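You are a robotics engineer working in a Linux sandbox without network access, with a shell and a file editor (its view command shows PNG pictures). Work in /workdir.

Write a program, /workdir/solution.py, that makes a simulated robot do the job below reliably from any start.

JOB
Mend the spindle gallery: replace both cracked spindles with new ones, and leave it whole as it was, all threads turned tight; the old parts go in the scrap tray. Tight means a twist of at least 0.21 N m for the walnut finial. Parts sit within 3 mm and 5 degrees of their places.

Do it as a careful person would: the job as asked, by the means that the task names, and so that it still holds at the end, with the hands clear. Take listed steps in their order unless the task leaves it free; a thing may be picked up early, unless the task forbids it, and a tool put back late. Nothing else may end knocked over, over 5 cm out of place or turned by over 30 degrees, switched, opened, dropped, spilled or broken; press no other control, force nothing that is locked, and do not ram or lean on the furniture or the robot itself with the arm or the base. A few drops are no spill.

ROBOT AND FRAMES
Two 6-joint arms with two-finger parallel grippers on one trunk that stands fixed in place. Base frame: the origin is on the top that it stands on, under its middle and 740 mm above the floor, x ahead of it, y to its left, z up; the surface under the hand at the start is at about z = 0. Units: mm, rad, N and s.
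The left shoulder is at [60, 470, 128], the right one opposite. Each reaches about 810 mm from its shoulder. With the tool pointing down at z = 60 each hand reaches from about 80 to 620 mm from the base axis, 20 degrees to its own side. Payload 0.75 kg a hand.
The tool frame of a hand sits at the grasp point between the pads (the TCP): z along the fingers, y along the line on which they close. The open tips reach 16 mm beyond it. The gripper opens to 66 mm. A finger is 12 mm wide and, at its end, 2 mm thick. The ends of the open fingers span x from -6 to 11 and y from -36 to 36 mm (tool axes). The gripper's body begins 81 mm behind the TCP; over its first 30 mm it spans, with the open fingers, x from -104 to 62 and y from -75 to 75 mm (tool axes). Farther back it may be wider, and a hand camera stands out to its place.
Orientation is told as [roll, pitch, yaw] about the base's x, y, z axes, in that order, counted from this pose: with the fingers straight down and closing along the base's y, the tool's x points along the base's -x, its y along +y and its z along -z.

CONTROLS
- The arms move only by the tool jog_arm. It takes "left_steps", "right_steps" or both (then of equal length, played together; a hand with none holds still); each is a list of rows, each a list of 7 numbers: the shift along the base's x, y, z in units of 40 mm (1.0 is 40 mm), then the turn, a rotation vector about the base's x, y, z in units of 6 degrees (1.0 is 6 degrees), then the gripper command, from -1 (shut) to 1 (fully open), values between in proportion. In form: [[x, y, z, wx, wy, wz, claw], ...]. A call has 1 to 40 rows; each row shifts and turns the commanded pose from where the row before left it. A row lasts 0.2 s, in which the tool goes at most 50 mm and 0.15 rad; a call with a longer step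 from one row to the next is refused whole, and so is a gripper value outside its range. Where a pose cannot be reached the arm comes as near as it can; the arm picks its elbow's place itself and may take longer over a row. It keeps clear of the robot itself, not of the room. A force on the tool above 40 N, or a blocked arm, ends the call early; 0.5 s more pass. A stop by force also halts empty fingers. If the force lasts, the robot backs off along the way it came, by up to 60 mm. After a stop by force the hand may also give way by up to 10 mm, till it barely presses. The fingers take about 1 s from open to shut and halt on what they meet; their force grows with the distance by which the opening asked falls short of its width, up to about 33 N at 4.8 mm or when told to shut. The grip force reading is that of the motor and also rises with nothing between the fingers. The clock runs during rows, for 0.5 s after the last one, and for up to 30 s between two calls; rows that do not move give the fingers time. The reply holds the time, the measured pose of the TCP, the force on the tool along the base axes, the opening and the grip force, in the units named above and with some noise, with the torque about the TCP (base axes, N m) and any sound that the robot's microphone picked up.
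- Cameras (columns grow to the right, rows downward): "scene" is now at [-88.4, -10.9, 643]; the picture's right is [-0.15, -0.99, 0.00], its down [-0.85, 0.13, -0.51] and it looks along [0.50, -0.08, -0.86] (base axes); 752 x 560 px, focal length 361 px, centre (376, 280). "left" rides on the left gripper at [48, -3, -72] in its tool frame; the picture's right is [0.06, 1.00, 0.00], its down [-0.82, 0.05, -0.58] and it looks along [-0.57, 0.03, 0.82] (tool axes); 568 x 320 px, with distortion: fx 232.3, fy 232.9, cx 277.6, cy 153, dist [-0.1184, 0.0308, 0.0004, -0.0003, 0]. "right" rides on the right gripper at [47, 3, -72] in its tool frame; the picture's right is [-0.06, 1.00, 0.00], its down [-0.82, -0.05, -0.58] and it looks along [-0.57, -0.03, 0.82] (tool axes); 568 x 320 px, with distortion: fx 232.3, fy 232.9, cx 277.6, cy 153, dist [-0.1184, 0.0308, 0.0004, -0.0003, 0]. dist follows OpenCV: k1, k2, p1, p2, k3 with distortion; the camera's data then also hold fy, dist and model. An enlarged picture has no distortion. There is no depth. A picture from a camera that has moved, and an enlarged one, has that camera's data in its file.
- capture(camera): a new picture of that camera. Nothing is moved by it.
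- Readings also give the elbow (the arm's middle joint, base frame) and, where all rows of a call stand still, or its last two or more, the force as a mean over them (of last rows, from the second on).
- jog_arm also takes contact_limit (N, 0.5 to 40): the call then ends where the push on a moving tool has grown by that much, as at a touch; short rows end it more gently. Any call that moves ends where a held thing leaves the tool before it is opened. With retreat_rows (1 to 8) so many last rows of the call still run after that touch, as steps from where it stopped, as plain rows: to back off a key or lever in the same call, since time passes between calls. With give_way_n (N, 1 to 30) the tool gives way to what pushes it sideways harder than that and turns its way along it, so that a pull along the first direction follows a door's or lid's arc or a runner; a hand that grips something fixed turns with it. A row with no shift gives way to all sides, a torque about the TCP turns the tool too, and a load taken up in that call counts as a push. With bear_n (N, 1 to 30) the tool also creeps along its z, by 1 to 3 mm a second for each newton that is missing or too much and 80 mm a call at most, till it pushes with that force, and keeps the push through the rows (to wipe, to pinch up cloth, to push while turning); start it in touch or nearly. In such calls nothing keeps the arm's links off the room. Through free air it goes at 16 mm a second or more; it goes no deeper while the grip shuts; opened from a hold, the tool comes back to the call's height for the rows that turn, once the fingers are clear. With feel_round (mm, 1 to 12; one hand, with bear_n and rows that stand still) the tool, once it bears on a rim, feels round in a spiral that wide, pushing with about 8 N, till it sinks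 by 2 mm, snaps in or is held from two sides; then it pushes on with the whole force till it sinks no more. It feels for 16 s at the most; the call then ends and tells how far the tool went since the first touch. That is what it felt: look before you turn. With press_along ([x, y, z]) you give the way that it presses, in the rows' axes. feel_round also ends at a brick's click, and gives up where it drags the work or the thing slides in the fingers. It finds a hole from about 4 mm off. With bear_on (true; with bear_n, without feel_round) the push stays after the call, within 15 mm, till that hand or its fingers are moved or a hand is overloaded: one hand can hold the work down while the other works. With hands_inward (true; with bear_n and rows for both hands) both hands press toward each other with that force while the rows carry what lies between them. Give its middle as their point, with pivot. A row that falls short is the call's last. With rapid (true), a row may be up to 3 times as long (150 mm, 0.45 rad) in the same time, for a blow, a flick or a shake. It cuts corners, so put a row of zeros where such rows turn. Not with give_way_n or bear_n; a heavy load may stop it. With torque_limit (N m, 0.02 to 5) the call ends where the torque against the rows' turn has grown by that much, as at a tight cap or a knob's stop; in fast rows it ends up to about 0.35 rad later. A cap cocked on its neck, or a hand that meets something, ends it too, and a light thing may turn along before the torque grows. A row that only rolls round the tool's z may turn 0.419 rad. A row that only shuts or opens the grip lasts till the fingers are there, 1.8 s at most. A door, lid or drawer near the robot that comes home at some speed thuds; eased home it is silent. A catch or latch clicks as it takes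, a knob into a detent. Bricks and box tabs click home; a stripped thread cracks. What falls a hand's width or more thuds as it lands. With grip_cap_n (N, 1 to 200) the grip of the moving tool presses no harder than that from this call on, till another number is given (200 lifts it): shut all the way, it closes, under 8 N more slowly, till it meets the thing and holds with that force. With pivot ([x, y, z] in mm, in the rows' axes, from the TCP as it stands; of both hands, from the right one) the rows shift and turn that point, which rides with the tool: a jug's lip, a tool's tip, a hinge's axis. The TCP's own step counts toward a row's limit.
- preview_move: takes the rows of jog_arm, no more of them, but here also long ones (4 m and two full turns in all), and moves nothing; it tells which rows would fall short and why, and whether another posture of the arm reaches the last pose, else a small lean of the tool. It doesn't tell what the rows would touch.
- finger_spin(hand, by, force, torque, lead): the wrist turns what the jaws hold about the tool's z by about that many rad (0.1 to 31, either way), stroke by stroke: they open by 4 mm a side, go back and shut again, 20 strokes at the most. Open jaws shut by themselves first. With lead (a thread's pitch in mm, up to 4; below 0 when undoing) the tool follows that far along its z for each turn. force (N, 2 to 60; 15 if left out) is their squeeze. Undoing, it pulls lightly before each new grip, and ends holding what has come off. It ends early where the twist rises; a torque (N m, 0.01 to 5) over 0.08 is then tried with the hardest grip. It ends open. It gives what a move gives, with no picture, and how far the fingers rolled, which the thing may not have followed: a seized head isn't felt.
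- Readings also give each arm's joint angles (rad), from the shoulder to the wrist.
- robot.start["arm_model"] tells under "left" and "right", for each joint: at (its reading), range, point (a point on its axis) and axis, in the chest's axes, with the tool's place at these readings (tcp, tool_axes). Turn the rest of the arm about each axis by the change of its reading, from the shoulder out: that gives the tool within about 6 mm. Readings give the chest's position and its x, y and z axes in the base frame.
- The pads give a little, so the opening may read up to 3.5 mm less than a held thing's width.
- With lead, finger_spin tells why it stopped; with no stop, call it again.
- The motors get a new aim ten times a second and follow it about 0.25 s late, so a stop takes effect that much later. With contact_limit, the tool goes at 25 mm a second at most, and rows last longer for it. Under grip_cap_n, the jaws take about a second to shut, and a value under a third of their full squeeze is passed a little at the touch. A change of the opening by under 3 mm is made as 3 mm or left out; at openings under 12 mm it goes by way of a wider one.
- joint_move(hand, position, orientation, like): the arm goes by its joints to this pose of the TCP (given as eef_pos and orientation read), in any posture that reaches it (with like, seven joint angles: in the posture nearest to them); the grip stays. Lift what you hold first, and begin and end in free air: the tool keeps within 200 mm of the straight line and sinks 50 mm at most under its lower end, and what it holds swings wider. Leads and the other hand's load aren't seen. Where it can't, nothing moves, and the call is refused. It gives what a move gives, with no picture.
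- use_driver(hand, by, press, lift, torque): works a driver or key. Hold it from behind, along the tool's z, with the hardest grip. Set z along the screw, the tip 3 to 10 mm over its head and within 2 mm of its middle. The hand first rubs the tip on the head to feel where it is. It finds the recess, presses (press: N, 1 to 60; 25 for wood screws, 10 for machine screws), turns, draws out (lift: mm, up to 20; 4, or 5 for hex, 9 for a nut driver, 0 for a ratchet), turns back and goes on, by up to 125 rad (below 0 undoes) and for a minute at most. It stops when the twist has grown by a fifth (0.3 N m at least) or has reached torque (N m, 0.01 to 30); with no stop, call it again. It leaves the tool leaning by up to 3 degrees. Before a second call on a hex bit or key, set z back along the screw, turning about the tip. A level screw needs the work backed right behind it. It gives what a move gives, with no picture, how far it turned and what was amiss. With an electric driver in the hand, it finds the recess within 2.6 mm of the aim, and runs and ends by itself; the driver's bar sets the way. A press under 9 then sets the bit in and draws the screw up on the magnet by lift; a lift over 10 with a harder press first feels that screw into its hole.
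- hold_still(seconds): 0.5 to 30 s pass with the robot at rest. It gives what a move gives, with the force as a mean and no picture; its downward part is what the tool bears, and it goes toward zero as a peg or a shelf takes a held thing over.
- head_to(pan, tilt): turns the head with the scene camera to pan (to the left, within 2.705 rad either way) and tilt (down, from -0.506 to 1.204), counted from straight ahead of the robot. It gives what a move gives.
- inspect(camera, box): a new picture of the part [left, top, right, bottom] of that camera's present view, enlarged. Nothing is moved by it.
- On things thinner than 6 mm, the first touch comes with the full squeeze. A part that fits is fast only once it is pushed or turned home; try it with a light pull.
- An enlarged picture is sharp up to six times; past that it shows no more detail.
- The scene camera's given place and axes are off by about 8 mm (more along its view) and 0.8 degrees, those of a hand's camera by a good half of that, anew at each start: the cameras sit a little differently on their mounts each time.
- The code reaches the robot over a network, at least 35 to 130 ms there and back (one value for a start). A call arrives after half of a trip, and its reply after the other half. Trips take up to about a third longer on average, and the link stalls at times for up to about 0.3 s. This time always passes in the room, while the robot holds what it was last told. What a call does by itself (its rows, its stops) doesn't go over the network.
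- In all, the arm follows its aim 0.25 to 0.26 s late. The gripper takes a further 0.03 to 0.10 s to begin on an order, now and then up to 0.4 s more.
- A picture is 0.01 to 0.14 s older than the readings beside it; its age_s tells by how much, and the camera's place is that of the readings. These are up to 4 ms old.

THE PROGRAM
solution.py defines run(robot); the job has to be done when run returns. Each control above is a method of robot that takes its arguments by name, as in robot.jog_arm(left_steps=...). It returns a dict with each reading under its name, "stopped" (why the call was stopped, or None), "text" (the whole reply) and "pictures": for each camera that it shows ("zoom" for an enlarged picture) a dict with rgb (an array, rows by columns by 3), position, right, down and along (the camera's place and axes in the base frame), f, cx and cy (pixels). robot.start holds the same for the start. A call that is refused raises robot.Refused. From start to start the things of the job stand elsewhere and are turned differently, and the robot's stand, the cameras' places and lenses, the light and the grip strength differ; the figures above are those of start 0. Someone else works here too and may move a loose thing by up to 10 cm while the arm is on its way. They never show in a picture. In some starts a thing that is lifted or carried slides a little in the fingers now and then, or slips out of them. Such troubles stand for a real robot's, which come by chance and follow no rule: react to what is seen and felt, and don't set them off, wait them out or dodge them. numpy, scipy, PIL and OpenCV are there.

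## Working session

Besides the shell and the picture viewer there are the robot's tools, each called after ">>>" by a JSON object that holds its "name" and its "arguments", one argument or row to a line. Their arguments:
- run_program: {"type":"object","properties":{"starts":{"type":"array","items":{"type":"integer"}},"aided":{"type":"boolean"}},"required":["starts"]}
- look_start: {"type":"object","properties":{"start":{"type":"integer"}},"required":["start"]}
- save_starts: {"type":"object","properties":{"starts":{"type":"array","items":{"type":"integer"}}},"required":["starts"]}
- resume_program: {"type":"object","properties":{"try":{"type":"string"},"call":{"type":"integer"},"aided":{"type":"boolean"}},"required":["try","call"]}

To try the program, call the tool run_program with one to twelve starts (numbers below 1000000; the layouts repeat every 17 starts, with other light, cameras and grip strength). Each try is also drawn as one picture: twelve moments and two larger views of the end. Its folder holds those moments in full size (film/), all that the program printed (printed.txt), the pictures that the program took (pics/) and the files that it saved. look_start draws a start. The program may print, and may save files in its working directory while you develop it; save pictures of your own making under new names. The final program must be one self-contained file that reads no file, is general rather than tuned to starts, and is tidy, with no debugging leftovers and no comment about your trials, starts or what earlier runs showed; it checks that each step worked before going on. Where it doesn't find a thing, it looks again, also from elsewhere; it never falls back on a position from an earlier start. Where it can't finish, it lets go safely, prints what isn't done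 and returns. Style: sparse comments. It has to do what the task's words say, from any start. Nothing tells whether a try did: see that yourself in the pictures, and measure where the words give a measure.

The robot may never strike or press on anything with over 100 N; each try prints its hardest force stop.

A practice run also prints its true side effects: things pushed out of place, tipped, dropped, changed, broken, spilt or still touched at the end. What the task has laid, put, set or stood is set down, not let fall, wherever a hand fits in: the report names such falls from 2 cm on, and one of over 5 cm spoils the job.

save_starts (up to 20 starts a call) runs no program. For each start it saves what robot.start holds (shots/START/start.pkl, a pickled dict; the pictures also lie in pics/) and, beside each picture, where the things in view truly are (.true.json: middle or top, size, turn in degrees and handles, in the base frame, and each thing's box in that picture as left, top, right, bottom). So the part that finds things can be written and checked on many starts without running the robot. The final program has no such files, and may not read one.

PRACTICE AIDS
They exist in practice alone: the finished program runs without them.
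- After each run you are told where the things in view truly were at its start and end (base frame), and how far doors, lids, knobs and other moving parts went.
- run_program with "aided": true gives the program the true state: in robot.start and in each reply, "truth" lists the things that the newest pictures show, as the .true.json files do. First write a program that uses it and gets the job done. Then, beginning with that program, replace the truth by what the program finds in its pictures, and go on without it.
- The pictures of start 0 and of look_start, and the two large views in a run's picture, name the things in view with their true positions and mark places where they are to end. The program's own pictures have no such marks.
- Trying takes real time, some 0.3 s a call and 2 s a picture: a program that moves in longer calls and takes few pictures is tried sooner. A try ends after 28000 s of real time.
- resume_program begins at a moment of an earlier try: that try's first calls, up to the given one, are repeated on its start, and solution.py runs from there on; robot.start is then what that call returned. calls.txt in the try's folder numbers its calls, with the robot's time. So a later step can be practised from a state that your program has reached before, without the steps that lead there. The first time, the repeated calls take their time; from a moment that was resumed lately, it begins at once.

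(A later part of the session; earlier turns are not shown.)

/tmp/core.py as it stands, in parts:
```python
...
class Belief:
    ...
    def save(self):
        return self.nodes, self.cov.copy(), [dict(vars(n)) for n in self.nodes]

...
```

```bash
cd /workdir && grep -v '#D$' src/e_hand.py
```

```text
# ---------------------------------------------------------------- handling

WEIGHT = {"finial": 0.15, "handrail": 1.2, "spindle": 0.15, "gallery": 4.6}
OPENING = {"finial": 55, "handrail": 55, "spindle": 36}
PAD_MIDDLE, LOWEST_LEAN = 2.5, 36 * DEG


def grasp_at(p, yaw, lean=0.0, short=0.0):
    """The tool pose with the middle of the pads at p, or so much short of it."""
    return tool_pose(p, yaw, lean) @ pose([-PAD_MIDDLE, 0, -short])


def upright_at(in_hand, p, yaw):
    """The tool pose, with this yaw, that holds a round part upright at p."""
    back = inv(in_hand)
    return pose(p, yaw=yaw - tool_yaw(back)) @ back


def laid(part, in_hand):
    """The pose, over the origin, in which a part held that way is put down; and that in which it then rests."""
    tool = inv(in_hand)
    axis, lean = unit(np.cross(tool[:3, 2], -UP)), lean_of(tool)
    rest = np.pi / 2 * ((lean + 34 * DEG) // (np.pi / 2))
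    down = np.clip(rest, lean - LOWEST_LEAN, lean + LOWEST_LEAN)
    return [on_bench(part, pose(R=turn(axis * angle))) for angle in (down, rest)]


class Handler(Finder):
    """Taking, passing on and putting down."""

    def settle(self, arm, thing, goal, tolerance):
        """Correct the hand till the camera sees it at the pose that goal() gives."""
        for _ in range(3):
            self.find(arm, thing)
            miss = arm.hand.at - goal()[:3, 3]
            arm.home(goal(), tolerance)
            if np.linalg.norm(miss) < 3 * tolerance:
                break

    def reach_for(self, arm, thing, grasp, width, tolerance=1.0):
        """Come along the fingers, which keeps a thing in the camera's view; the last stretch straight down if it stands."""
        def start(height):
            return shifted(grasp(), -height * grasp()[:3, 2] * [1, 1, 0] * (height > 50 or thing in self.strays))

        self.park(self.other(arm))
        arm.grip(width)
        self.travel(arm, self.above(arm, start(100), 100))
        self.find(arm, thing)
        arm.home(self.above(arm, start(41), 41), 2.0, 12.0)
        self.find(arm, thing)
        arm.move(shifted(start(25), UP * 25), grasp(), step=5.0)
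        self.settle(arm, thing, grasp, tolerance)

    def shut_on(self, arm, thing, size):
        width = arm.grip(0)
        if not size - 5 < width < size + 2:
            arm.grip(size + 18)
            raise Trouble(f"the fingers closed to {width:.0f} mm at the {thing.name}")

    def take(self, arm, part, G, size):
        """Pick up a part; G is the tool's pose in the part's frame, size the part's width there."""
        self.reach_for(arm, part, lambda: part.world @ G, OPENING[part.name], 0.7)
        self.shut_on(arm, part, size)
        self.own(arm, part)
        self.lift(arm, 135 if part.name == "spindle" else 42)

    def own(self, arm, part):
        """From now on the part rides in this hand; a spindle counts its held end as its top."""
        root = part.chain()[-1]
        if root in self.placed:
            self.belief.loosen(root, flat(1, 0.5))
        part.attach(arm.hand)
        if part.name == "spindle" and inv(part.T)[2, 3] < 40:
            part.T = part.T @ rolled(part, np.pi)
        self.forget(part)
        self.badly_held, self.misfits = None, 0
        self.belief.reset(part, in_fingers(part, 1.0, 1.5, 0.7 * (part is self.rail)))
        arm.load = WEIGHT[part.name]

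    def let_go(self, arm, part, width, parent, T):
        arm.press(0)
        arm.grip(width)
        self.disown(arm, part, parent, T)

    def disown(self, arm, part, parent, T):
        part.parent, part.T, arm.load = parent, T, 0.0
        self.belief.fix(part)
        if parent is None:
            self.placed = self.placed + [part]
        self.belief.loosen(part.chain()[-1], flat(1.5, 0.7 * (part is not self.finial or parent is not None)))

    # ------------------------------------------------------------ from hand to hand

    def meetings(self, giver, part, grasps):
        """Poses at which one hand can hold a part out to the other, each with the grasp that this one takes."""
        taker, mine = self.other(giver), inv(part.T)
        toward = unit(taker.shoulder - giver.shoulder)
        hand = apply(mine, np.vstack(hand_parts(round(giver.width))))
        ways = []
        for rank, G, size in grasps:
            apart = unit(mine[:3, 2] - G[:3, 2])
            if apart @ mine[:3, 2] > 0.5 and cdist(hand, apply(G, np.vstack(hand_parts(60)))).min() > 14:
                side = unit(np.cross(apart, mine[:3, 2] + 0.01 * mine[:3, 0]))
                R = np.array([toward, -UP, np.cross(UP, toward)]).T @ np.array([apart, np.cross(side, apart), side])
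                for angle in turns(0, 20):
                    M = pose(R=turn(toward * angle) @ R) @ pose(-(mine[:3, 3] + G[:3, 3]) / 2)
                    tools = np.array([M @ mine, M @ G])
                    if tools[:, 2, 2].max() < 0.1:
                        ways.append((rank + (tools[:, 2, 2] + 0.3 * tools[:, 2, 0]).sum() / 2, M, G, size))
        for _, M, G, size in sorted(ways, key=lambda way: way[0])[:150]:
            for z, x, y in grid((240, 290, 400, 500), (250, 200, 320), (-40, 20, -100)):
                T = shifted(M, (x, y, z))
                q = taker.solve(T @ G)
                if q is not None and abs(q[5]) < 2.8 and all(taker.spare(T @ G @ pose(-UP * d)) > 16 for d in (0, 80)):
                    yield T @ mine, G, size

    def hand_over(self, giver, part, grasps):
        taker = self.other(giver)
        self.park(taker)
        T, G, size = self.choose(giver, self.meetings(giver, part, grasps), lambda T, *_: T, giver.width, (), 0, 30)

        def grasp(short=0.0):
            return part.world @ G @ pose(-UP * short)

        self.travel(giver, T)
        self.check_hold(giver, part, 2, 3)
        taker.grip(60)
        self.travel(taker, grasp(80))
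        self.look(taker, part)
        taker.move(grasp(30))
        self.look(taker, part)
        taker.move(grasp(), step=5)
        self.settle(taker, part, grasp, 1.5)
        self.shut_on(taker, part, size)
        giver.load = 0.0
        self.own(taker, part)
        giver.grip(giver.width + 28)
        giver.move(giver.hand.T @ pose(-UP * 45), step=6)
        self.park(giver)

    # ------------------------------------------------------------ onto the bench

    def free_spots(self, arms, part, reserved):
        """Places for a part on bare bench top within reach of these arms, the best first."""
        things = [t for t in self.placed if t is not part] + list(reserved)
        low, tall = room_map(things, 3), room_map(things, 78)
        long = part is self.rail
        foot = grid(np.linspace(-150, 150, 21), (-16, 16), [0.0]) if long else np.zeros((0, 3))
        foot = np.vstack([foot, grid((-20, 20), (-40, 0, 40), [0.0])])
        body = grid(np.linspace(-95, 95, 5), np.linspace(-75, 75, 5), [0.0])
        centres = grid(np.arange(70, 520, 10.0), np.arange(-400, 400, 10.0), [0.0])
        out = (centres[:, None] - [arm.shoulder for arm in arms])[..., :2]
        reach = np.linalg.norm(out, axis=2)
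        ok = ((reach > 260) & (reach < 410 + 100 * len(arms)) & (out[..., 0] > reach * np.cos(INWARD_LIMIT - 0.08))).all(1)
        centres, stretch = centres[ok], np.maximum(reach[ok] - 510, 0).sum(1)
        found = []
        for yaw in np.arange(0, 180, 10 if long else 30) * DEG:
            P, Q = (centres[:, None] + apply(pose(yaw=yaw), points) for points in (foot, body))
            room = np.minimum(on_map(low, P).min(1), on_map(tall, Q).min(1) + 5)
            uv = self.plain.project(np.hstack([P, Q]))
            bare = (self.plain.read(self.bare, uv) / 255 * self.plain.sees(uv)).mean(1)
            cost = 0.3 * np.linalg.norm(centres - self.base.at, axis=1) + stretch - 6 * np.minimum(room, 45) - 600 * bare
            found += [(c, p, yaw) for c, p, r, g in zip(cost, centres, room, bare) if r > 14 and g > 0.6]
        return [pose(p, yaw=yaw) for _, p, yaw in sorted(found, key=lambda f: f[0])[:400]]

    def spot_for(self, arm, part, in_hand, user, reserved=()):
        """Where an arm can lay down a part that it holds that way, for the user arm to take up later."""
        down, rest = laid(part, in_hand)
        spots = [spot @ pose(yaw=k * np.pi) for spot in self.free_spots({arm, user}, part, reserved) for k in (0, 1)]
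        if part is self.finial and tilt_of(rest) > 1:  # its top toward the arm, so that the next grasp can stand it up
            spots = [spot for spot in spots if (spot @ rest)[:3, 2] @ heading(user.azimuth(spot[:3, 3])) < -0.6]
        return self.choose(arm, [(spot,) for spot in spots], lambda spot: spot @ down @ inv(in_hand), 55, [part], 25, 15)[0]

    def put_aside(self, arm, part, user, reserved=()):
        self.park(self.other(arm))
        spot = self.spot_for(arm, part, part.T, user, reserved)
        self.travel(arm, self.above(arm, spot @ laid(part, part.T)[0] @ inv(part.T), 40))
        self.belief.loosen(part, in_fingers(part, 2, 2))
        self.find(arm, part)
        down, rest = laid(part, part.T)
        arm.home(shifted(spot @ down @ inv(part.T), UP * 18), 1.5)
        touched = arm.touch_down(35)
        if not touched or apply(part.world, surface(part))[:, 2].min() > 14:
            raise Trouble(f"the {part.name} does not come down on the bench")
        spot = part.world @ inv(down)
        self.let_go(arm, part, 54, None, pose(spot[:3, 3] * [1, 1, 0], yaw=yaw_of(spot)) @ rest)
        self.belief.loosen(arm.hand, np.diag([0, 0.006, 0.006, 0, 0, 0]) ** 2)
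        self.lift(arm, 45)
        if arm is user and tilt_of(down) < 3 * DEG:
            return self.find(arm, part)
        self.strays = self.strays + [part]
        if not self.examine(part):
            raise Trouble(f"the {part.name} has not stayed where it was put")
```

>>> {"name": "run_program", "arguments": {
  "starts": [6001,6002,6003,6004,6005,6006,6007,6008,6009]
}}

```text
start 6001: the program ran to its end; ended at 873 s after 425 calls; force stops 0; side effects: none; picture: runs/073_start6001/film.png
truly, at the start (base frame, mm): oak rail base middle [258.0, -34.0, 77.0], turned -51.0 degrees; oak spindle middle [178.0, 64.0, 78.0], turned -51.0 degrees; oak spindle middle [205.0, 232.0, 70.0], turned -90.0 degrees; oak spindle middle [231.0, -1.0, 78.0], turned -51.0 degrees; oak spindle middle [205.0, 182.0, 70.0], turned -90.0 degrees; oak spindle middle [311.0, -99.0, 78.0], turned -51.0 degrees; oak spindle middle [337.0, -131.0, 78.0], turned -51.0 degrees; oak handrail middle [258.0, -34.0, 135.0], turned -51.0 degrees; walnut finial middle [258.0, -34.0, 161.0], turned -51.0 degrees; cracked spindle middle [205.0, 31.0, 78.0], turned -51.0 degrees; cracked spindle middle [284.0, -66.0, 78.0], turned -51.0 degrees; scrap tray top [319.0, -339.0, 4.0], turned -102.0 degrees; spindle holder middle [274.0, 207.0, 11.0], turned -90.0 degrees; scrap tray middle [319.0, -339.0, 15.0], turned -102.0 degrees; leaflet middle [571.0, 58.0, 133.0], turned -106.0 degrees
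truly, at the end (base frame, mm): oak rail base middle [254.0, -42.0, 77.0], turned -48.0 degrees; oak spindle middle [170.0, 51.0, 78.0], turned -48.0 degrees; oak spindle middle [282.0, -73.0, 78.0], turned -75.0 degrees; oak spindle middle [226.0, -11.0, 78.0], turned -48.0 degrees; oak spindle middle [198.0, 20.0, 78.0], turned 166.0 degrees; oak spindle middle [310.0, -104.0, 78.0], turned -48.0 degrees; oak spindle middle [339.0, -136.0, 78.0], turned -48.0 degrees; oak handrail middle [254.0, -42.0, 135.0], turned -48.0 degrees; walnut finial middle [254.0, -42.0, 161.0], turned -33.0 degrees; cracked spindle middle [322.0, -328.0, 13.0], turned -102.0 degrees; cracked spindle middle [315.0, -361.0, 13.0], turned -102.0 degrees; scrap tray top [319.0, -339.0, 4.0], turned -102.0 degrees; scrap tray middle [319.0, -339.0, 15.0], turned -102.0 degrees; walnut brace middle [333.0, 575.0, 18.0], turned -90.0 degrees; walnut brace middle [295.0, 575.0, 18.0], turned -90.0 degrees; walnut brace middle [371.0, 575.0, 18.0], turned -90.0 degrees

start 6002: the program ran to its end; ended at 1024 s after 465 calls; force stops 0; side effects: none; picture: runs/073_start6002/film.png
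truly, at the start (base frame, mm): oak rail base middle [323.0, -38.0, 77.0], turned -128.0 degrees; oak spindle middle [401.0, 62.0, 78.0], turned -128.0 degrees; oak spindle middle [280.0, 292.0, 70.0], turned -99.0 degrees; oak spindle middle [349.0, -5.0, 78.0], turned -128.0 degrees; oak spindle middle [272.0, 243.0, 70.0], turned -99.0 degrees; oak spindle middle [271.0, -104.0, 78.0], turned -128.0 degrees; oak spindle middle [245.0, -137.0, 78.0], turned -128.0 degrees; oak handrail middle [323.0, -38.0, 135.0], turned -128.0 degrees; walnut finial middle [323.0, -38.0, 161.0], turned -128.0 degrees; cracked spindle middle [375.0, 29.0, 78.0], turned -128.0 degrees; cracked spindle middle [297.0, -71.0, 78.0], turned -128.0 degrees; scrap tray top [300.0, -309.0, 4.0], turned -120.0 degrees; scrap tray middle [300.0, -309.0, 15.0], turned -120.0 degrees; spindle holder middle [344.0, 256.0, 11.0], turned -99.0 degrees; leaflet middle [621.0, -6.0, 133.0], turned -88.0 degrees
truly, at the end (base frame, mm): oak rail base middle [318.0, -41.0, 77.0], turned -131.0 degrees; oak spindle middle [401.0, 53.0, 78.0], turned -131.0 degrees; oak spindle middle [374.0, 22.0, 78.0], turned -147.0 degrees; oak spindle middle [346.0, -10.0, 78.0], turned -132.0 degrees; oak spindle middle [290.0, -72.0, 78.0], turned -166.0 degrees; oak spindle middle [263.0, -104.0, 78.0], turned -131.0 degrees; oak spindle middle [235.0, -136.0, 78.0], turned -131.0 degrees; oak handrail middle [318.0, -41.0, 135.0], turned -131.0 degrees; walnut finial middle [318.0, -41.0, 161.0], turned 150.0 degrees; cracked spindle middle [305.0, -299.0, 13.0], turned 60.0 degrees; cracked spindle middle [292.0, -324.0, 13.0], turned -120.0 degrees; scrap tray top [300.0, -309.0, 4.0], turned -120.0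 degrees; walnut brace middle [333.0, 575.0, 18.0], turned -90.0 degrees; walnut brace middle [295.0, 575.0, 18.0], turned -90.0 degrees; scrap tray middle [300.0, -309.0, 15.0], turned -120.0 degrees; walnut brace middle [371.0, 575.0, 18.0], turned -90.0 degrees
Trouble: the right hand has lost its load

start 6003: the program ran to its end; ended at 1000 s after 475 calls; force stops 0; side effects: none; picture: runs/073_start6003/film.png
truly, at the start (base frame, mm): oak rail base middle [260.0, 6.0, 77.0], turned -104.0 degrees; oak spindle middle [291.0, 128.0, 78.0], turned -104.0 degrees; oak spindle middle [188.0, 293.0, 70.0], turned -64.0 degrees; oak spindle middle [270.0, 47.0, 78.0], turned -104.0 degrees; oak spindle middle [209.0, 248.0, 70.0], turned -64.0 degrees; oak spindle middle [240.0, -76.0, 78.0], turned -104.0 degrees; oak spindle middle [230.0, -117.0, 78.0], turned -104.0 degrees; oak handrail middle [260.0, 6.0, 135.0], turned -104.0 degrees; walnut finial middle [260.0, 6.0, 161.0], turned -104.0 degrees; cracked spindle middle [280.0, 87.0, 78.0], turned -104.0 degrees; cracked spindle middle [250.0, -35.0, 78.0], turned -104.0 degrees; scrap tray top [202.0, -301.0, 4.0], turned -97.0 degrees; spindle holder middle [261.0, 300.0, 11.0], turned -64.0 degrees; leaflet middle [538.0, -33.0, 133.0], turned -81.0 degrees; scrap tray middle [202.0, -301.0, 15.0], turned -97.0 degrees
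truly, at the end (base frame, mm): oak rail base middle [249.0, 29.0, 77.0], turned -107.0 degrees; oak spindle middle [285.0, 150.0, 78.0], turned -107.0 degrees; oak spindle middle [273.0, 110.0, 78.0], turned -75.0 degrees; oak spindle middle [261.0, 69.0, 78.0], turned -107.0 degrees; oak spindle middle [237.0, -11.0, 78.0], turned -84.0 degrees; oak spindle middle [225.0, -51.0, 78.0], turned -107.0 degrees; oak spindle middle [213.0, -92.0, 78.0], turned -107.0 degrees; oak handrail middle [249.0, 29.0, 135.0], turned -107.0 degrees; walnut finial middle [249.0, 29.0, 161.0], turned 39.0 degrees; cracked spindle middle [199.0, -328.0, 13.0], turned 84.0 degrees; cracked spindle middle [203.0, -287.0, 13.0], turned 83.0 degrees; scrap tray top [202.0, -301.0, 4.0], turned -97.0 degrees; walnut brace middle [333.0, 575.0, 18.0], turned -90.0 degrees; walnut brace middle [295.0, 575.0, 18.0], turned -90.0 degrees; spindle holder middle [261.0, 300.0, 11.0], turned -64.0 degrees; walnut brace middle [371.0, 575.0, 18.0], turned -90.0 degrees

start 6004: the program ran to its end; ended at 923 s after 437 calls; force stops 0; side effects: none; picture: runs/073_start6004/film.png
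truly, at the start (base frame, mm): oak rail base middle [284.0, 63.0, 77.0], turned -62.0 degrees; oak spindle middle [226.0, 174.0, 78.0], turned -62.0 degrees; oak spindle middle [134.0, 346.0, 70.0], turned -82.0 degrees; oak spindle middle [265.0, 100.0, 78.0], turned -62.0 degrees; oak spindle middle [140.0, 296.0, 70.0], turned -82.0 degrees; oak spindle middle [323.0, -12.0, 78.0], turned -62.0 degrees; oak spindle middle [343.0, -49.0, 78.0], turned -62.0 degrees; oak handrail middle [284.0, 63.0, 135.0], turned -62.0 degrees; walnut finial middle [284.0, 63.0, 161.0], turned -62.0 degrees; cracked spindle middle [245.0, 137.0, 78.0], turned -62.0 degrees; cracked spindle middle [304.0, 26.0, 78.0], turned -62.0 degrees; scrap tray top [228.0, -263.0, 4.0], turned -112.0 degrees; spindle holder middle [206.0, 330.0, 11.0], turned -82.0 degrees; scrap tray middle [228.0, -263.0, 15.0], turned -112.0 degrees; leaflet middle [525.0, -5.0, 133.0], turned -88.0 degrees
truly, at the end (base frame, mm): oak rail base middle [275.0, 74.0, 77.0], turned -64.0 degrees; oak spindle middle [220.0, 187.0, 78.0], turned -64.0 degrees; oak spindle middle [293.0, 36.0, 78.0], turned 34.0 degrees; oak spindle middle [257.0, 111.0, 78.0], turned -64.0 degrees; oak spindle middle [238.0, 149.0, 78.0], turned -81.0 degrees; oak spindle middle [312.0, -2.0, 78.0], turned -64.0 degrees; oak spindle middle [330.0, -40.0, 78.0], turned -64.0 degrees; oak handrail middle [275.0, 74.0, 135.0], turned -64.0 degrees; walnut finial middle [275.0, 74.0, 161.0], turned -70.0 degrees; cracked spindle middle [222.0, -277.0, 13.0], turned -112.0 degrees; cracked spindle middle [239.0, -236.0, 13.0], turned -112.0 degrees; scrap tray top [228.0, -263.0, 4.0], turned -112.0 degrees; spindle holder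 middle [206.0, 330.0, 11.0], turned -82.0 degrees; walnut brace middle [271.0, 625.0, 18.0], turned -90.0 degrees; walnut brace middle [233.0, 625.0, 18.0], turned -90.0 degrees; scrap tray middle [228.0, -263.0, 15.0], turned -112.0 degrees

start 6005: the program ran to its end; ended at 1015 s after 477 calls; force stops 0; side effects: none; picture: runs/073_start6005/film.png
truly, at the start (base frame, mm): oak rail base middle [196.0, 45.0, 77.0], turned -78.0 degrees; oak spindle middle [170.0, 168.0, 78.0], turned -78.0 degrees; oak spindle middle [141.0, 349.0, 70.0], turned -82.0 degrees; oak spindle middle [187.0, 86.0, 78.0], turned -78.0 degrees; oak spindle middle [147.0, 299.0, 70.0], turned -82.0 degrees; oak spindle middle [214.0, -37.0, 78.0], turned -78.0 degrees; oak spindle middle [223.0, -78.0, 78.0], turned -78.0 degrees; oak handrail middle [196.0, 45.0, 135.0], turned -78.0 degrees; walnut finial middle [196.0, 45.0, 161.0], turned -78.0 degrees; cracked spindle middle [178.0, 127.0, 78.0], turned -78.0 degrees; cracked spindle middle [205.0, 4.0, 78.0], turned -78.0 degrees; scrap tray top [157.0, -280.0, 4.0], turned -128.0 degrees; spindle holder middle [212.0, 333.0, 11.0], turned -82.0 degrees; scrap tray middle [157.0, -280.0, 15.0], turned -128.0 degrees; leaflet middle [451.0, 20.0, 133.0], turned -86.0 degrees; walnut brace middle [283.0, 575.0, 18.0], turned -90.0 degrees
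truly, at the end (base frame, mm): oak rail base middle [198.0, 71.0, 77.0], turned -88.0 degrees; oak spindle middle [193.0, 197.0, 78.0], turned -88.0 degrees; oak spindle middle [200.0, 29.0, 78.0], turned 2.0 degrees; oak spindle middle [197.0, 113.0, 78.0], turned -88.0 degrees; oak spindle middle [195.0, 155.0, 78.0], turned -96.0 degrees; oak spindle middle [201.0, -13.0, 78.0], turned -88.0 degrees; oak spindle middle [203.0, -55.0, 78.0], turned -88.0 degrees; oak handrail middle [198.0, 71.0, 135.0], turned -88.0 degrees; walnut finial middle [198.0, 71.0, 161.0], turned -104.0 degrees; cracked spindle middle [149.0, -292.0, 13.0], turned -128.0 degrees; cracked spindle middle [174.0, -259.0, 13.0], turned -128.0 degrees; scrap tray top [157.0, -280.0, 4.0], turned -128.0 degrees; walnut brace middle [281.0, 573.0, 18.0], turned -90.0 degrees; walnut brace middle [319.0, 584.0, 18.0], turned -90.0 degrees; walnut brace middle [245.0, 575.0, 18.0], turned -90.0 degrees; spindle holder middle [212.0, 333.0, 11.0], turned -82.0 degrees
Trouble: the left hand has lost its load

start 6006: the program ran to its end; ended at 947 s after 466 calls; force stops 0; side effects: none; picture: runs/073_start6006/film.png
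truly, at the start (base frame, mm): oak rail base middle [353.0, 62.0, 77.0], turned -54.0 degrees; oak spindle middle [278.0, 163.0, 78.0], turned -54.0 degrees; oak spindle middle [276.0, 348.0, 70.0], turned -94.0 degrees; oak spindle middle [328.0, 96.0, 78.0], turned -54.0 degrees; oak spindle middle [273.0, 298.0, 70.0], turned -94.0 degrees; oak spindle middle [403.0, -5.0, 78.0], turned -54.0 degrees; oak spindle middle [428.0, -39.0, 78.0], turned -54.0 degrees; oak handrail middle [353.0, 62.0, 135.0], turned -54.0 degrees; walnut finial middle [353.0, 62.0, 161.0], turned -54.0 degrees; cracked spindle middle [303.0, 130.0, 78.0], turned -54.0 degrees; cracked spindle middle [378.0, 28.0, 78.0], turned -54.0 degrees; scrap tray top [218.0, -299.0, 4.0], turned -106.0 degrees; spindle holder middle [343.0, 318.0, 11.0], turned -94.0 degrees; scrap tray middle [218.0, -299.0, 15.0], turned -106.0 degrees; leaflet middle [614.0, 58.0, 133.0], turned -89.0 degrees
truly, at the end (base frame, mm): oak rail base middle [349.0, 74.0, 77.0], turned -55.0 degrees; oak spindle middle [276.0, 177.0, 78.0], turned -55.0 degrees; oak spindle middle [373.0, 39.0, 78.0], turned 68.0 degrees; oak spindle middle [325.0, 108.0, 78.0], turned -55.0 degrees; oak spindle middle [301.0, 142.0, 78.0], turned -162.0 degrees; oak spindle middle [397.0, 5.0, 78.0], turned -55.0 degrees; oak spindle middle [421.0, -29.0, 78.0], turned -55.0 degrees; oak handrail middle [349.0, 74.0, 135.0], turned -55.0 degrees; walnut finial middle [349.0, 74.0, 161.0], turned 97.0 degrees; cracked spindle middle [226.0, -267.0, 13.0], turned -106.0 degrees; cracked spindle middle [213.0, -310.0, 13.0], turned -106.0 degrees; scrap tray top [218.0, -299.0, 4.0], turned -106.0 degrees; spindle holder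 middle [343.0, 318.0, 11.0], turned -94.0 degrees; walnut brace middle [333.0, 575.0, 18.0], turned -90.0 degrees; walnut brace middle [295.0, 575.0, 18.0], turned -90.0 degrees; walnut brace middle [371.0, 575.0, 18.0], turned -90.0 degrees

start 6007: the program ran to its end; ended at 1034 s after 507 calls; force stops 0; side effects: none; picture: runs/073_start6007/film.png
truly, at the start (base frame, mm): oak rail base middle [241.0, -19.0, 77.0], turned -57.0 degrees; oak spindle middle [172.0, 87.0, 78.0], turned -57.0 degrees; oak spindle middle [164.0, 265.0, 70.0], turned -67.0 degrees; oak spindle middle [218.0, 16.0, 78.0], turned -57.0 degrees; oak spindle middle [184.0, 219.0, 70.0], turned -67.0 degrees; oak spindle middle [287.0, -89.0, 78.0], turned -57.0 degrees; oak spindle middle [311.0, -124.0, 78.0], turned -57.0 degrees; oak handrail middle [241.0, -19.0, 135.0], turned -57.0 degrees; walnut finial middle [241.0, -19.0, 161.0], turned -57.0 degrees; cracked spindle middle [195.0, 51.0, 78.0], turned -57.0 degrees; cracked spindle middle [264.0, -54.0, 78.0], turned -57.0 degrees; scrap tray top [215.0, -306.0, 4.0], turned -79.0 degrees; spindle holder middle [237.0, 270.0, 11.0], turned -67.0 degrees; leaflet middle [575.0, 121.0, 133.0], turned -102.0 degrees; scrap tray middle [215.0, -306.0, 15.0], turned -79.0 degrees
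truly, at the end (base frame, mm): oak rail base middle [241.0, -17.0, 77.0], turned -56.0 degrees; oak spindle middle [171.0, 88.0, 78.0], turned -56.0 degrees; oak spindle middle [264.0, -51.0, 78.0], turned -67.0 degrees; oak spindle middle [218.0, 18.0, 78.0], turned -56.0 degrees; oak spindle middle [195.0, 53.0, 78.0], turned -75.0 degrees; oak spindle middle [288.0, -86.0, 78.0], turned -56.0 degrees; oak spindle middle [311.0, -121.0, 78.0], turned -56.0 degrees; oak handrail middle [241.0, -17.0, 135.0], turned -56.0 degrees; walnut finial middle [241.0, -17.0, 161.0], turned -58.0 degrees; cracked spindle middle [221.0, -333.0, 13.0], turned -79.0 degrees; cracked spindle middle [212.0, -291.0, 13.0], turned -78.0 degrees; scrap tray top [215.0, -306.0, 4.0], turned -79.0 degrees; walnut brace middle [333.0, 575.0, 18.0], turned -90.0 degrees; walnut brace middle [295.0, 575.0, 18.0], turned -90.0 degrees; walnut brace middle [371.0, 575.0, 18.0], turned -90.0 degrees; walnut brace middle [257.0, 575.0, 18.0], turned -90.0 degrees

start 6008: the program ran to its end; ended at 1058 s after 505 calls; force stops 0; side effects: none; picture: runs/073_start6008/film.png
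truly, at the start (base frame, mm): oak rail base middle [375.0, 41.0, 77.0], turned -120.0 degrees; oak spindle middle [437.0, 150.0, 78.0], turned -120.0 degrees; oak spindle middle [197.0, 309.0, 70.0], turned -54.0 degrees; oak spindle middle [396.0, 77.0, 78.0], turned -120.0 degrees; oak spindle middle [227.0, 269.0, 70.0], turned -54.0 degrees; oak spindle middle [333.0, -32.0, 78.0], turned -120.0 degrees; oak spindle middle [313.0, -69.0, 78.0], turned -120.0 degrees; oak handrail middle [375.0, 41.0, 135.0], turned -120.0 degrees; walnut finial middle [375.0, 41.0, 161.0], turned -120.0 degrees; cracked spindle middle [416.0, 114.0, 78.0], turned -120.0 degrees; cracked spindle middle [354.0, 4.0, 78.0], turned -120.0 degrees; scrap tray top [291.0, -245.0, 4.0], turned 53.0 degrees; spindle holder middle [268.0, 330.0, 11.0], turned -54.0 degrees; scrap tray middle [291.0, -245.0, 15.0], turned 53.0 degrees; leaflet middle [617.0, 8.0, 133.0], turned -87.0 degrees
truly, at the end (base frame, mm): oak rail base middle [369.0, 43.0, 77.0], turned -120.0 degrees; oak spindle middle [432.0, 152.0, 78.0], turned -120.0 degrees; oak spindle middle [348.0, 6.0, 78.0], turned -93.0 degrees; oak spindle middle [390.0, 79.0, 78.0], turned -120.0 degrees; oak spindle middle [411.0, 115.0, 78.0], turned -83.0 degrees; oak spindle middle [327.0, -30.0, 78.0], turned -120.0 degrees; oak spindle middle [306.0, -66.0, 78.0], turned -120.0 degrees; oak handrail middle [369.0, 43.0, 135.0], turned -120.0 degrees; walnut finial middle [369.0, 43.0, 161.0], turned -78.0 degrees; cracked spindle middle [309.0, -222.0, 13.0], turned 52.0 degrees; cracked spindle middle [282.0, -255.0, 13.0], turned 53.0 degrees; scrap tray top [291.0, -245.0, 4.0], turned 53.0 degrees; spindle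 holder middle [268.0, 330.0, 11.0], turned -54.0 degrees; walnut brace middle [333.0, 575.0, 18.0], turned -90.0 degrees; walnut brace middle [295.0, 575.0, 18.0], turned -90.0 degrees; walnut brace middle [371.0, 575.0, 18.0], turned -90.0 degrees

start 6009: the program ran to its end; ended at 1029 s after 529 calls; force stops 0; side effects: none; picture: runs/073_start6009/film.png
truly, at the start (base frame, mm): oak rail base middle [305.0, 18.0, 77.0], turned -107.0 degrees; oak spindle middle [343.0, 138.0, 78.0], turned -107.0 degrees; oak spindle middle [337.0, 361.0, 70.0], turned -122.0 degrees; oak spindle middle [318.0, 58.0, 78.0], turned -107.0 degrees; oak spindle middle [311.0, 318.0, 70.0], turned -122.0 degrees; oak spindle middle [280.0, -62.0, 78.0], turned -107.0 degrees; oak spindle middle [268.0, -102.0, 78.0], turned -107.0 degrees; oak handrail middle [305.0, 18.0, 135.0], turned -107.0 degrees; walnut finial middle [305.0, 18.0, 161.0], turned -107.0 degrees; cracked spindle middle [330.0, 98.0, 78.0], turned -107.0 degrees; cracked spindle middle [293.0, -22.0, 78.0], turned -107.0 degrees; scrap tray top [317.0, -309.0, 4.0], turned -116.0 degrees; spindle holder middle [382.0, 303.0, 11.0], turned -122.0 degrees; scrap tray middle [317.0, -309.0, 15.0], turned -116.0 degrees; leaflet middle [626.0, -54.0, 133.0], turned -89.0 degrees
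truly, at the end (base frame, mm): oak rail base middle [307.0, 33.0, 77.0], turned -109.0 degrees; oak spindle middle [348.0, 152.0, 78.0], turned -109.0 degrees; oak spindle middle [293.0, -7.0, 78.0], turned -172.0 degrees; oak spindle middle [321.0, 73.0, 78.0], turned -109.0 degrees; oak spindle middle [335.0, 112.0, 78.0], turned -157.0 degrees; oak spindle middle [279.0, -46.0, 78.0], turned -109.0 degrees; oak spindle middle [266.0, -86.0, 78.0], turned -109.0 degrees; oak handrail middle [307.0, 33.0, 135.0], turned -109.0 degrees; walnut finial middle [307.0, 33.0, 161.0], turned -147.0 degrees; cracked spindle middle [329.0, -284.0, 13.0], turned 64.0 degrees; cracked spindle middle [312.0, -323.0, 13.0], turned 64.0 degrees; scrap tray top [317.0, -309.0, 4.0], turned -116.0 degrees; walnut brace middle [333.0, 575.0, 18.0], turned -90.0 degrees; walnut brace middle [295.0, 575.0, 18.0], turned -90.0 degrees; scrap tray middle [317.0, -309.0, 15.0], turned -116.0 degrees; walnut brace middle [371.0, 575.0, 18.0], turned -90.0 degrees
```

View /workdir/runs/073_start6005/film.png

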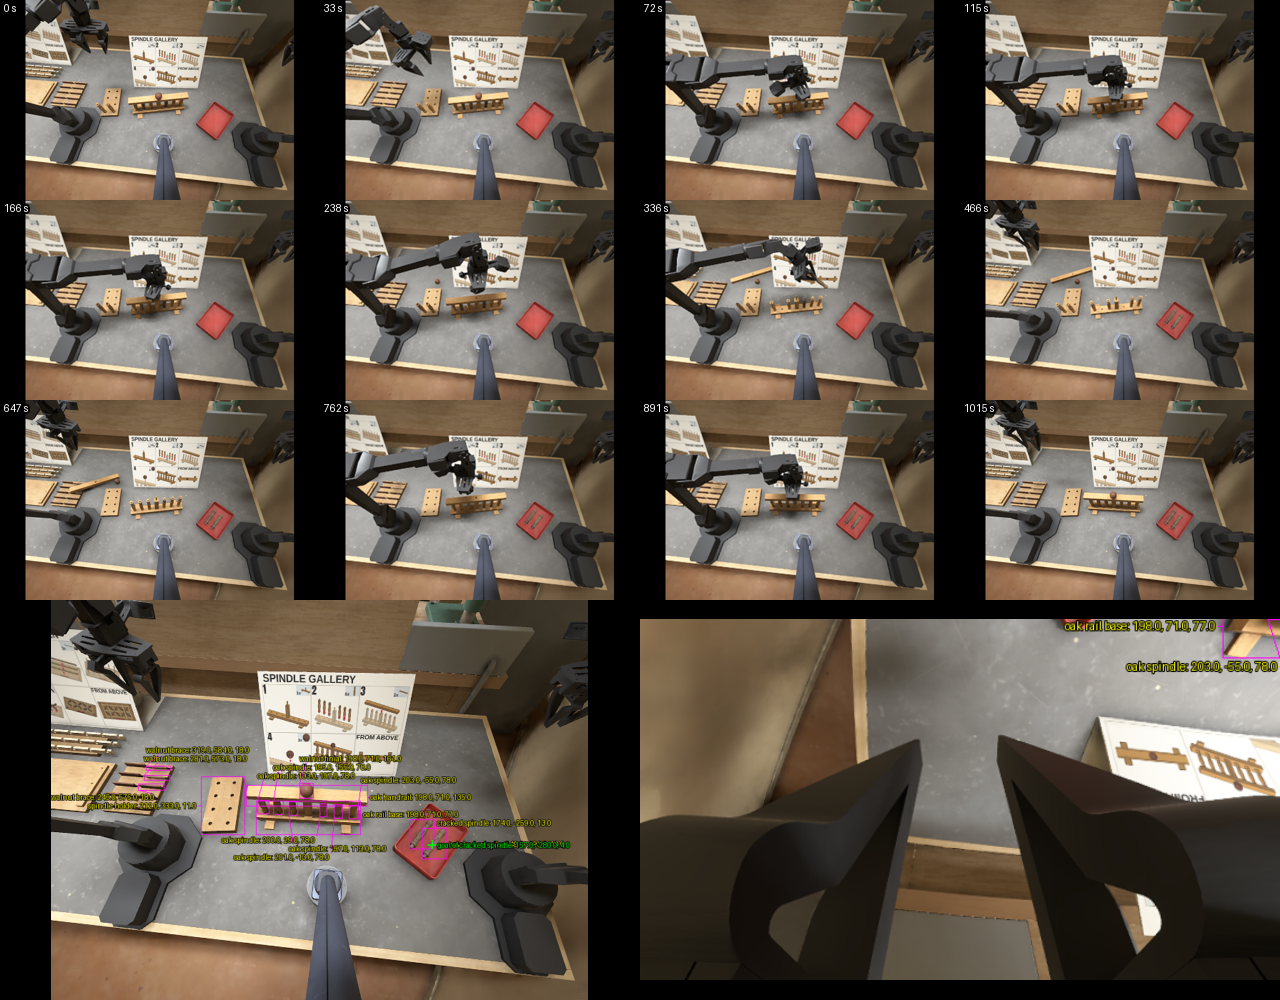

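```bash
cd /workdir/runs && ls 073_start6005 073_start6005/film; cat 073_start6005/printed.txt; echo; cat 073_start6002/printed.txt; head -5 073_start6005/calls.txt | cut -c1-300; ls 073_start6005/pics | head -20
```

```text
073_start6005:
calls.txt
film
film.png
pics
printed.txt
solution.py

073_start6005/film:
00_0s.png
01_33s.png
02_72s.png
03_115s.png
04_166s.png
05_238s.png
06_336s.png
07_466s.png
08_647s.png
09_762s.png
10_891s.png
11_1015s.png
Trouble: the left hand has lost its load

Trouble: the right hand has lost its load
1 4.0 s jog_arm
2 4.7 s joint_move
3 7.3 s jog_arm
4 8.1 s joint_move
5 8.1 s capture
000_left.json
000_left.png
000_right.json
000_right.png
000_scene.json
000_scene.png
006_scene.json
006_scene.png
007_zoom.json
007_zoom.png
008_zoom.json
008_zoom.png
013_right.json
013_right.png
019_left.json
019_left.png
023_left.json
023_left.png
025_left.json
025_left.png
```

```bash
cd /workdir/runs/073_start6005 && awk '$2>560 && $2<720' calls.txt | tr '\n' ';' | cut -c1-3000; echo; ls pics | grep png | tr '\n' ' ' | cut -c1-3500
```

```text
255 561.8 s jog_arm;256 561.8 s inspect;257 561.9 s capture;258 566.6 s jog_arm;259 566.6 s inspect;260 566.7 s capture;261 566.8 s inspect;262 570.5 s jog_arm;263 572.2 s jog_arm;264 574.0 s jog_arm;265 575.7 s jog_arm;266 577.5 s jog_arm;267 577.5 s inspect;268 577.6 s capture;269 577.7 s inspect;270 581.6 s jog_arm;271 581.6 s inspect;272 581.7 s capture;273 581.8 s inspect;274 584.7 s jog_arm;275 586.5 s jog_arm;276 586.5 s inspect;277 586.6 s capture;278 586.6 s inspect;279 589.2 s jog_arm;280 590.4 s jog_arm;281 595.2 s jog_arm;282 597.2 s jog_arm;283 606.6 s jog_arm;284 610.7 s jog_arm;285 610.8 s capture;286 614.0 s jog_arm;287 614.0 s capture;288 617.7 s jog_arm;289 617.7 s capture;290 619.6 s jog_arm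;291 621.4 s jog_arm;292 622.8 s jog_arm;293 627.4 s jog_arm;294 631.7 s jog_arm;295 633.5 s jog_arm;296 635.2 s jog_arm;297 641.0 s jog_arm;298 646.7 s jog_arm;299 647.4 s joint_move;300 647.5 s capture;301 648.1 s inspect;302 655.6 s jog_arm;303 657.2 s jog_arm;304 657.2 s inspect;305 657.3 s inspect;306 662.2 s jog_arm;307 662.2 s inspect;308 663.8 s jog_arm;309 670.0 s jog_arm;310 670.2 s capture;311 673.2 s jog_arm;312 673.3 s capture;313 677.0 s jog_arm;314 677.0 s capture;315 678.9 s jog_arm;316 680.2 s jog_arm;317 684.8 s jog_arm;318 693.9 s jog_arm;319 698.5 s jog_arm;320 698.5 s capture;321 702.2 s jog_arm;322 704.0 s jog_arm;323 705.7 s jog_arm;324 707.5 s jog_arm;325 707.5 s inspect;326 707.6 s capture;327 711.1 s jog_arm;328 711.2 s inspect;329 711.2 s capture;330 713.9 s jog_arm;331 714.0 s inspect;332 714.1 s capture;333 717.7 s jog_arm;334 717.7 s inspect;335 717.8 s capture;

000_left.png 000_right.png 000_scene.png 006_scene.png 007_zoom.png 008_zoom.png 013_right.png 019_left.png 023_left.png 025_left.png 028_left.png 033_left.png 043_left.png 047_left.png 057_left.png 066_left.png 076_left.png 084_left.png 094_left.png 104_left.png 111_left.png 113_left.png 119_left.png 132_left.png 136_left.png 138_left.png 140_left.png 150_left.png 161_left.png 165_zoom.png 168_left.png 170_left.png 172_left.png 179_zoom.png 180_left.png 184_right.png 186_right.png 188_right.png 195_right.png 197_right.png 203_right.png 207_left.png 210_left.png 212_left.png 217_zoom.png 218_left.png 222_right.png 224_right.png 226_right.png 233_right.png 235_right.png 240_right.png 245_left.png 247_left.png 249_left.png 258_zoom.png 259_left.png 261_zoom.png 262_left.png 263_zoom.png 267_zoom.png 268_left.png 269_zoom.png 271_zoom.png 272_left.png 273_zoom.png 275_zoom.png 276_left.png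 277_zoom.png 281_zoom.png 282_left.png 283_zoom.png 290_left.png 292_left.png 294_left.png 300_zoom.png 301_left.png 303_zoom.png 304_left.png 305_zoom.png 311_zoom.png 312_left.png 313_zoom.png 315_zoom.png 316_left.png 317_zoom.png 321_zoom.png 322_left.png 323_zoom.png 330_left.png 332_left.png 335_left.png 346_scene.png 347_zoom.png 350_zoom.png 351_zoom.png 353_zoom.png 356_left.png 358_left.png 360_left.png 367_left.png 372_zoom.png 373_left.png 375_zoom.png 376_left.png 378_zoom.png 379_left.png 381_zoom.png 382_left.png 386_zoom.png 387_left.png 393_left.png 395_left.png 397_left.png 405_left.png 410_left.png 414_left.png 416_left.png 419_left.png 430_left.png 432_left.png 435_left.png 439_left.png 441_left.png 449_left.png 458_left.png 465_left.png 475_left.png 484_left.png 488_left.png 496_left.png 500_left.png 507_left.png 531_zoom.png 
```

```bash
cd /workdir/runs/073_start6005/pics && python3 - <<'EOF'
from PIL import Image, ImageDraw
names=['330_left','332_left','335_left','346_scene','347_zoom','350_zoom','351_zoom','356_left','360_left']
W=Image.new('RGB',(1500,3*340))
for i,n in enumerate(names):
    im=Image.open(n+'.png').convert('RGB'); im.thumbnail((500,340))
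    ImageDraw.Draw(im).text((4,4),n,fill=(255,255,0))
    W.paste(im,((i%3)*500,(i//3)*340))
W.save('/tmp/a.png')
EOF
```

```text
(no output)
```

View /tmp/a.png

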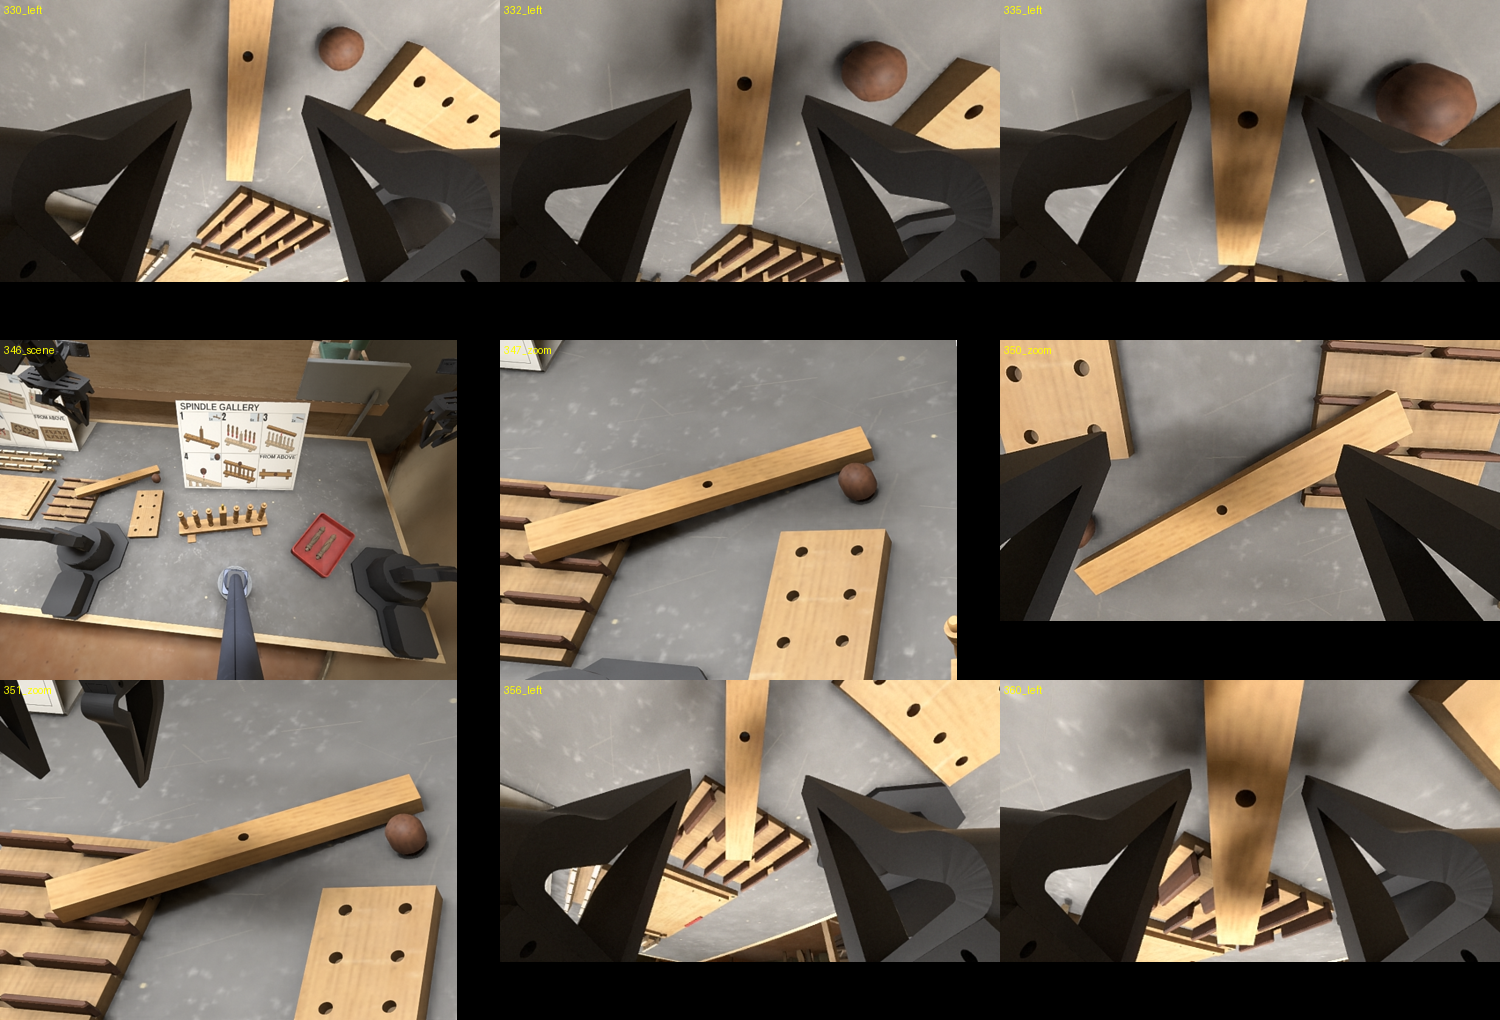

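```bash
cd /workdir/runs && for d in 072_start50*; do f=$(ls $d/log.txt $d/printed.txt 2>/dev/null | tr '\n' ' '); echo "$d: free-running: $(grep -h '   stroke' $f | tail -4 | head -3 | sed 's/.*\] [-0-9.]* \(\[.*\]\).*/\1/' | tr '\n' ' ') | last: $(grep -h '   twist' $f | tail -3 | tr '\n' ' ')"; done | cut -c1-330
```

```text
072_start5011: free-running: [-0.07 -0.24  0.07] [-0.07  0.03  0.04] [ 0.05 -0.14  0.07]  | last:    twist 0.44 [0.32 0.17 0.31] 31.0    twist 0.48 [ 0.01 -0.1   0.31] 31.0    twist 0.52 [-0.08 -0.18  0.38] 31.0 
072_start5013: free-running: [ 0.23 -0.18  0.09] [-0.29  0.01  0.07] [-0.26 -0.23  0.06]  | last:    twist 0.41 [-0.07  0.    0.32] 30.9    twist 0.44 [-0.04 -0.01  0.32] 30.9    twist 0.48 [-0.02 -0.01  0.38] 30.9 
072_start5014: free-running: [ 0.24 -0.09  0.07] [-0.2  -0.2   0.09] [-0.3  -0.13  0.05]  | last:    twist 0.13 [-0.2  -0.08  0.28] 31.0    twist 0.17 [0.37 0.01 0.28] 31.0    twist 0.21 [-0.19 -0.12  0.38] 31.0 
072_start5015: free-running: [-0.39  0.16  0.08] [-0.02 -0.09  0.05] [ 0.53 -0.06  0.05]  | last:    twist 0.41 [-0.39  0.17  0.35] 31.2    twist 0.45 [0.23 0.04 0.37] 31.2    twist 0.48 [-0.32  0.25  0.4 ] 31.2 
072_start5016: free-running: [-0.07  0.16  0.1 ] [-0.04  0.16  0.06] [0.08 0.19 0.06]  | last:    twist 0.54 [-0.14  0.11  0.22] 31.0    twist 0.57 [0.12 0.13 0.37] 31.0    twist 0.60 [-0.36  0.    0.43] 31.0 
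072_start5017: free-running: [-0.41  0.01  0.06] [-0.27 -0.39  0.07] [-0.12 -0.34  0.08]  | last:    twist 0.41 [-0.13  0.01  0.32] 31.5    twist 0.45 [0.37 0.   0.3 ] 31.5    twist 0.49 [-0.12  0.01  0.41] 31.5 
072_start5018: free-running: [0.26 0.16 0.08] [-0.23 -0.21  0.06] [-0.08 -0.25  0.05]  | last:    twist 0.18 [0.13 0.11 0.32] 31.6    twist 0.22 [-0.3  -0.04  0.27] 31.3    twist 0.26 [0.25 0.15 0.39] 31.3 
072_start5019: free-running: [0.24 0.   0.09] [-0.29 -0.24  0.07] [-0.3  -0.29  0.06]  | last:    twist 0.37 [ 0.11 -0.03  0.37] 31.5    twist 0.41 [ 0.1  -0.06  0.32] 31.1    twist 0.44 [-0.02 -0.08  0.43] 31.1 
072_start5020: free-running: [ 0.04 -0.08  0.07] [-0.36 -0.14  0.09] [ 0.01 -0.02  0.05]  | last:    twist 0.20 [-0.23 -0.17  0.31] 30.8    twist 0.24 [0.03 0.24 0.37] 30.8    twist 0.28 [0.29 0.15 0.38] 31.2 
072_start5021: free-running: [0.36 0.2  0.08] [ 0.19 -0.17  0.06] [-0.24 -0.02  0.07]  | last:    twist 0.67 [-0.07  0.    0.15] 31.1    twist 0.70 [-0.06  0.05  0.28] 31.1    twist 0.73 [-0.09  0.07  0.38] 31.1 
```

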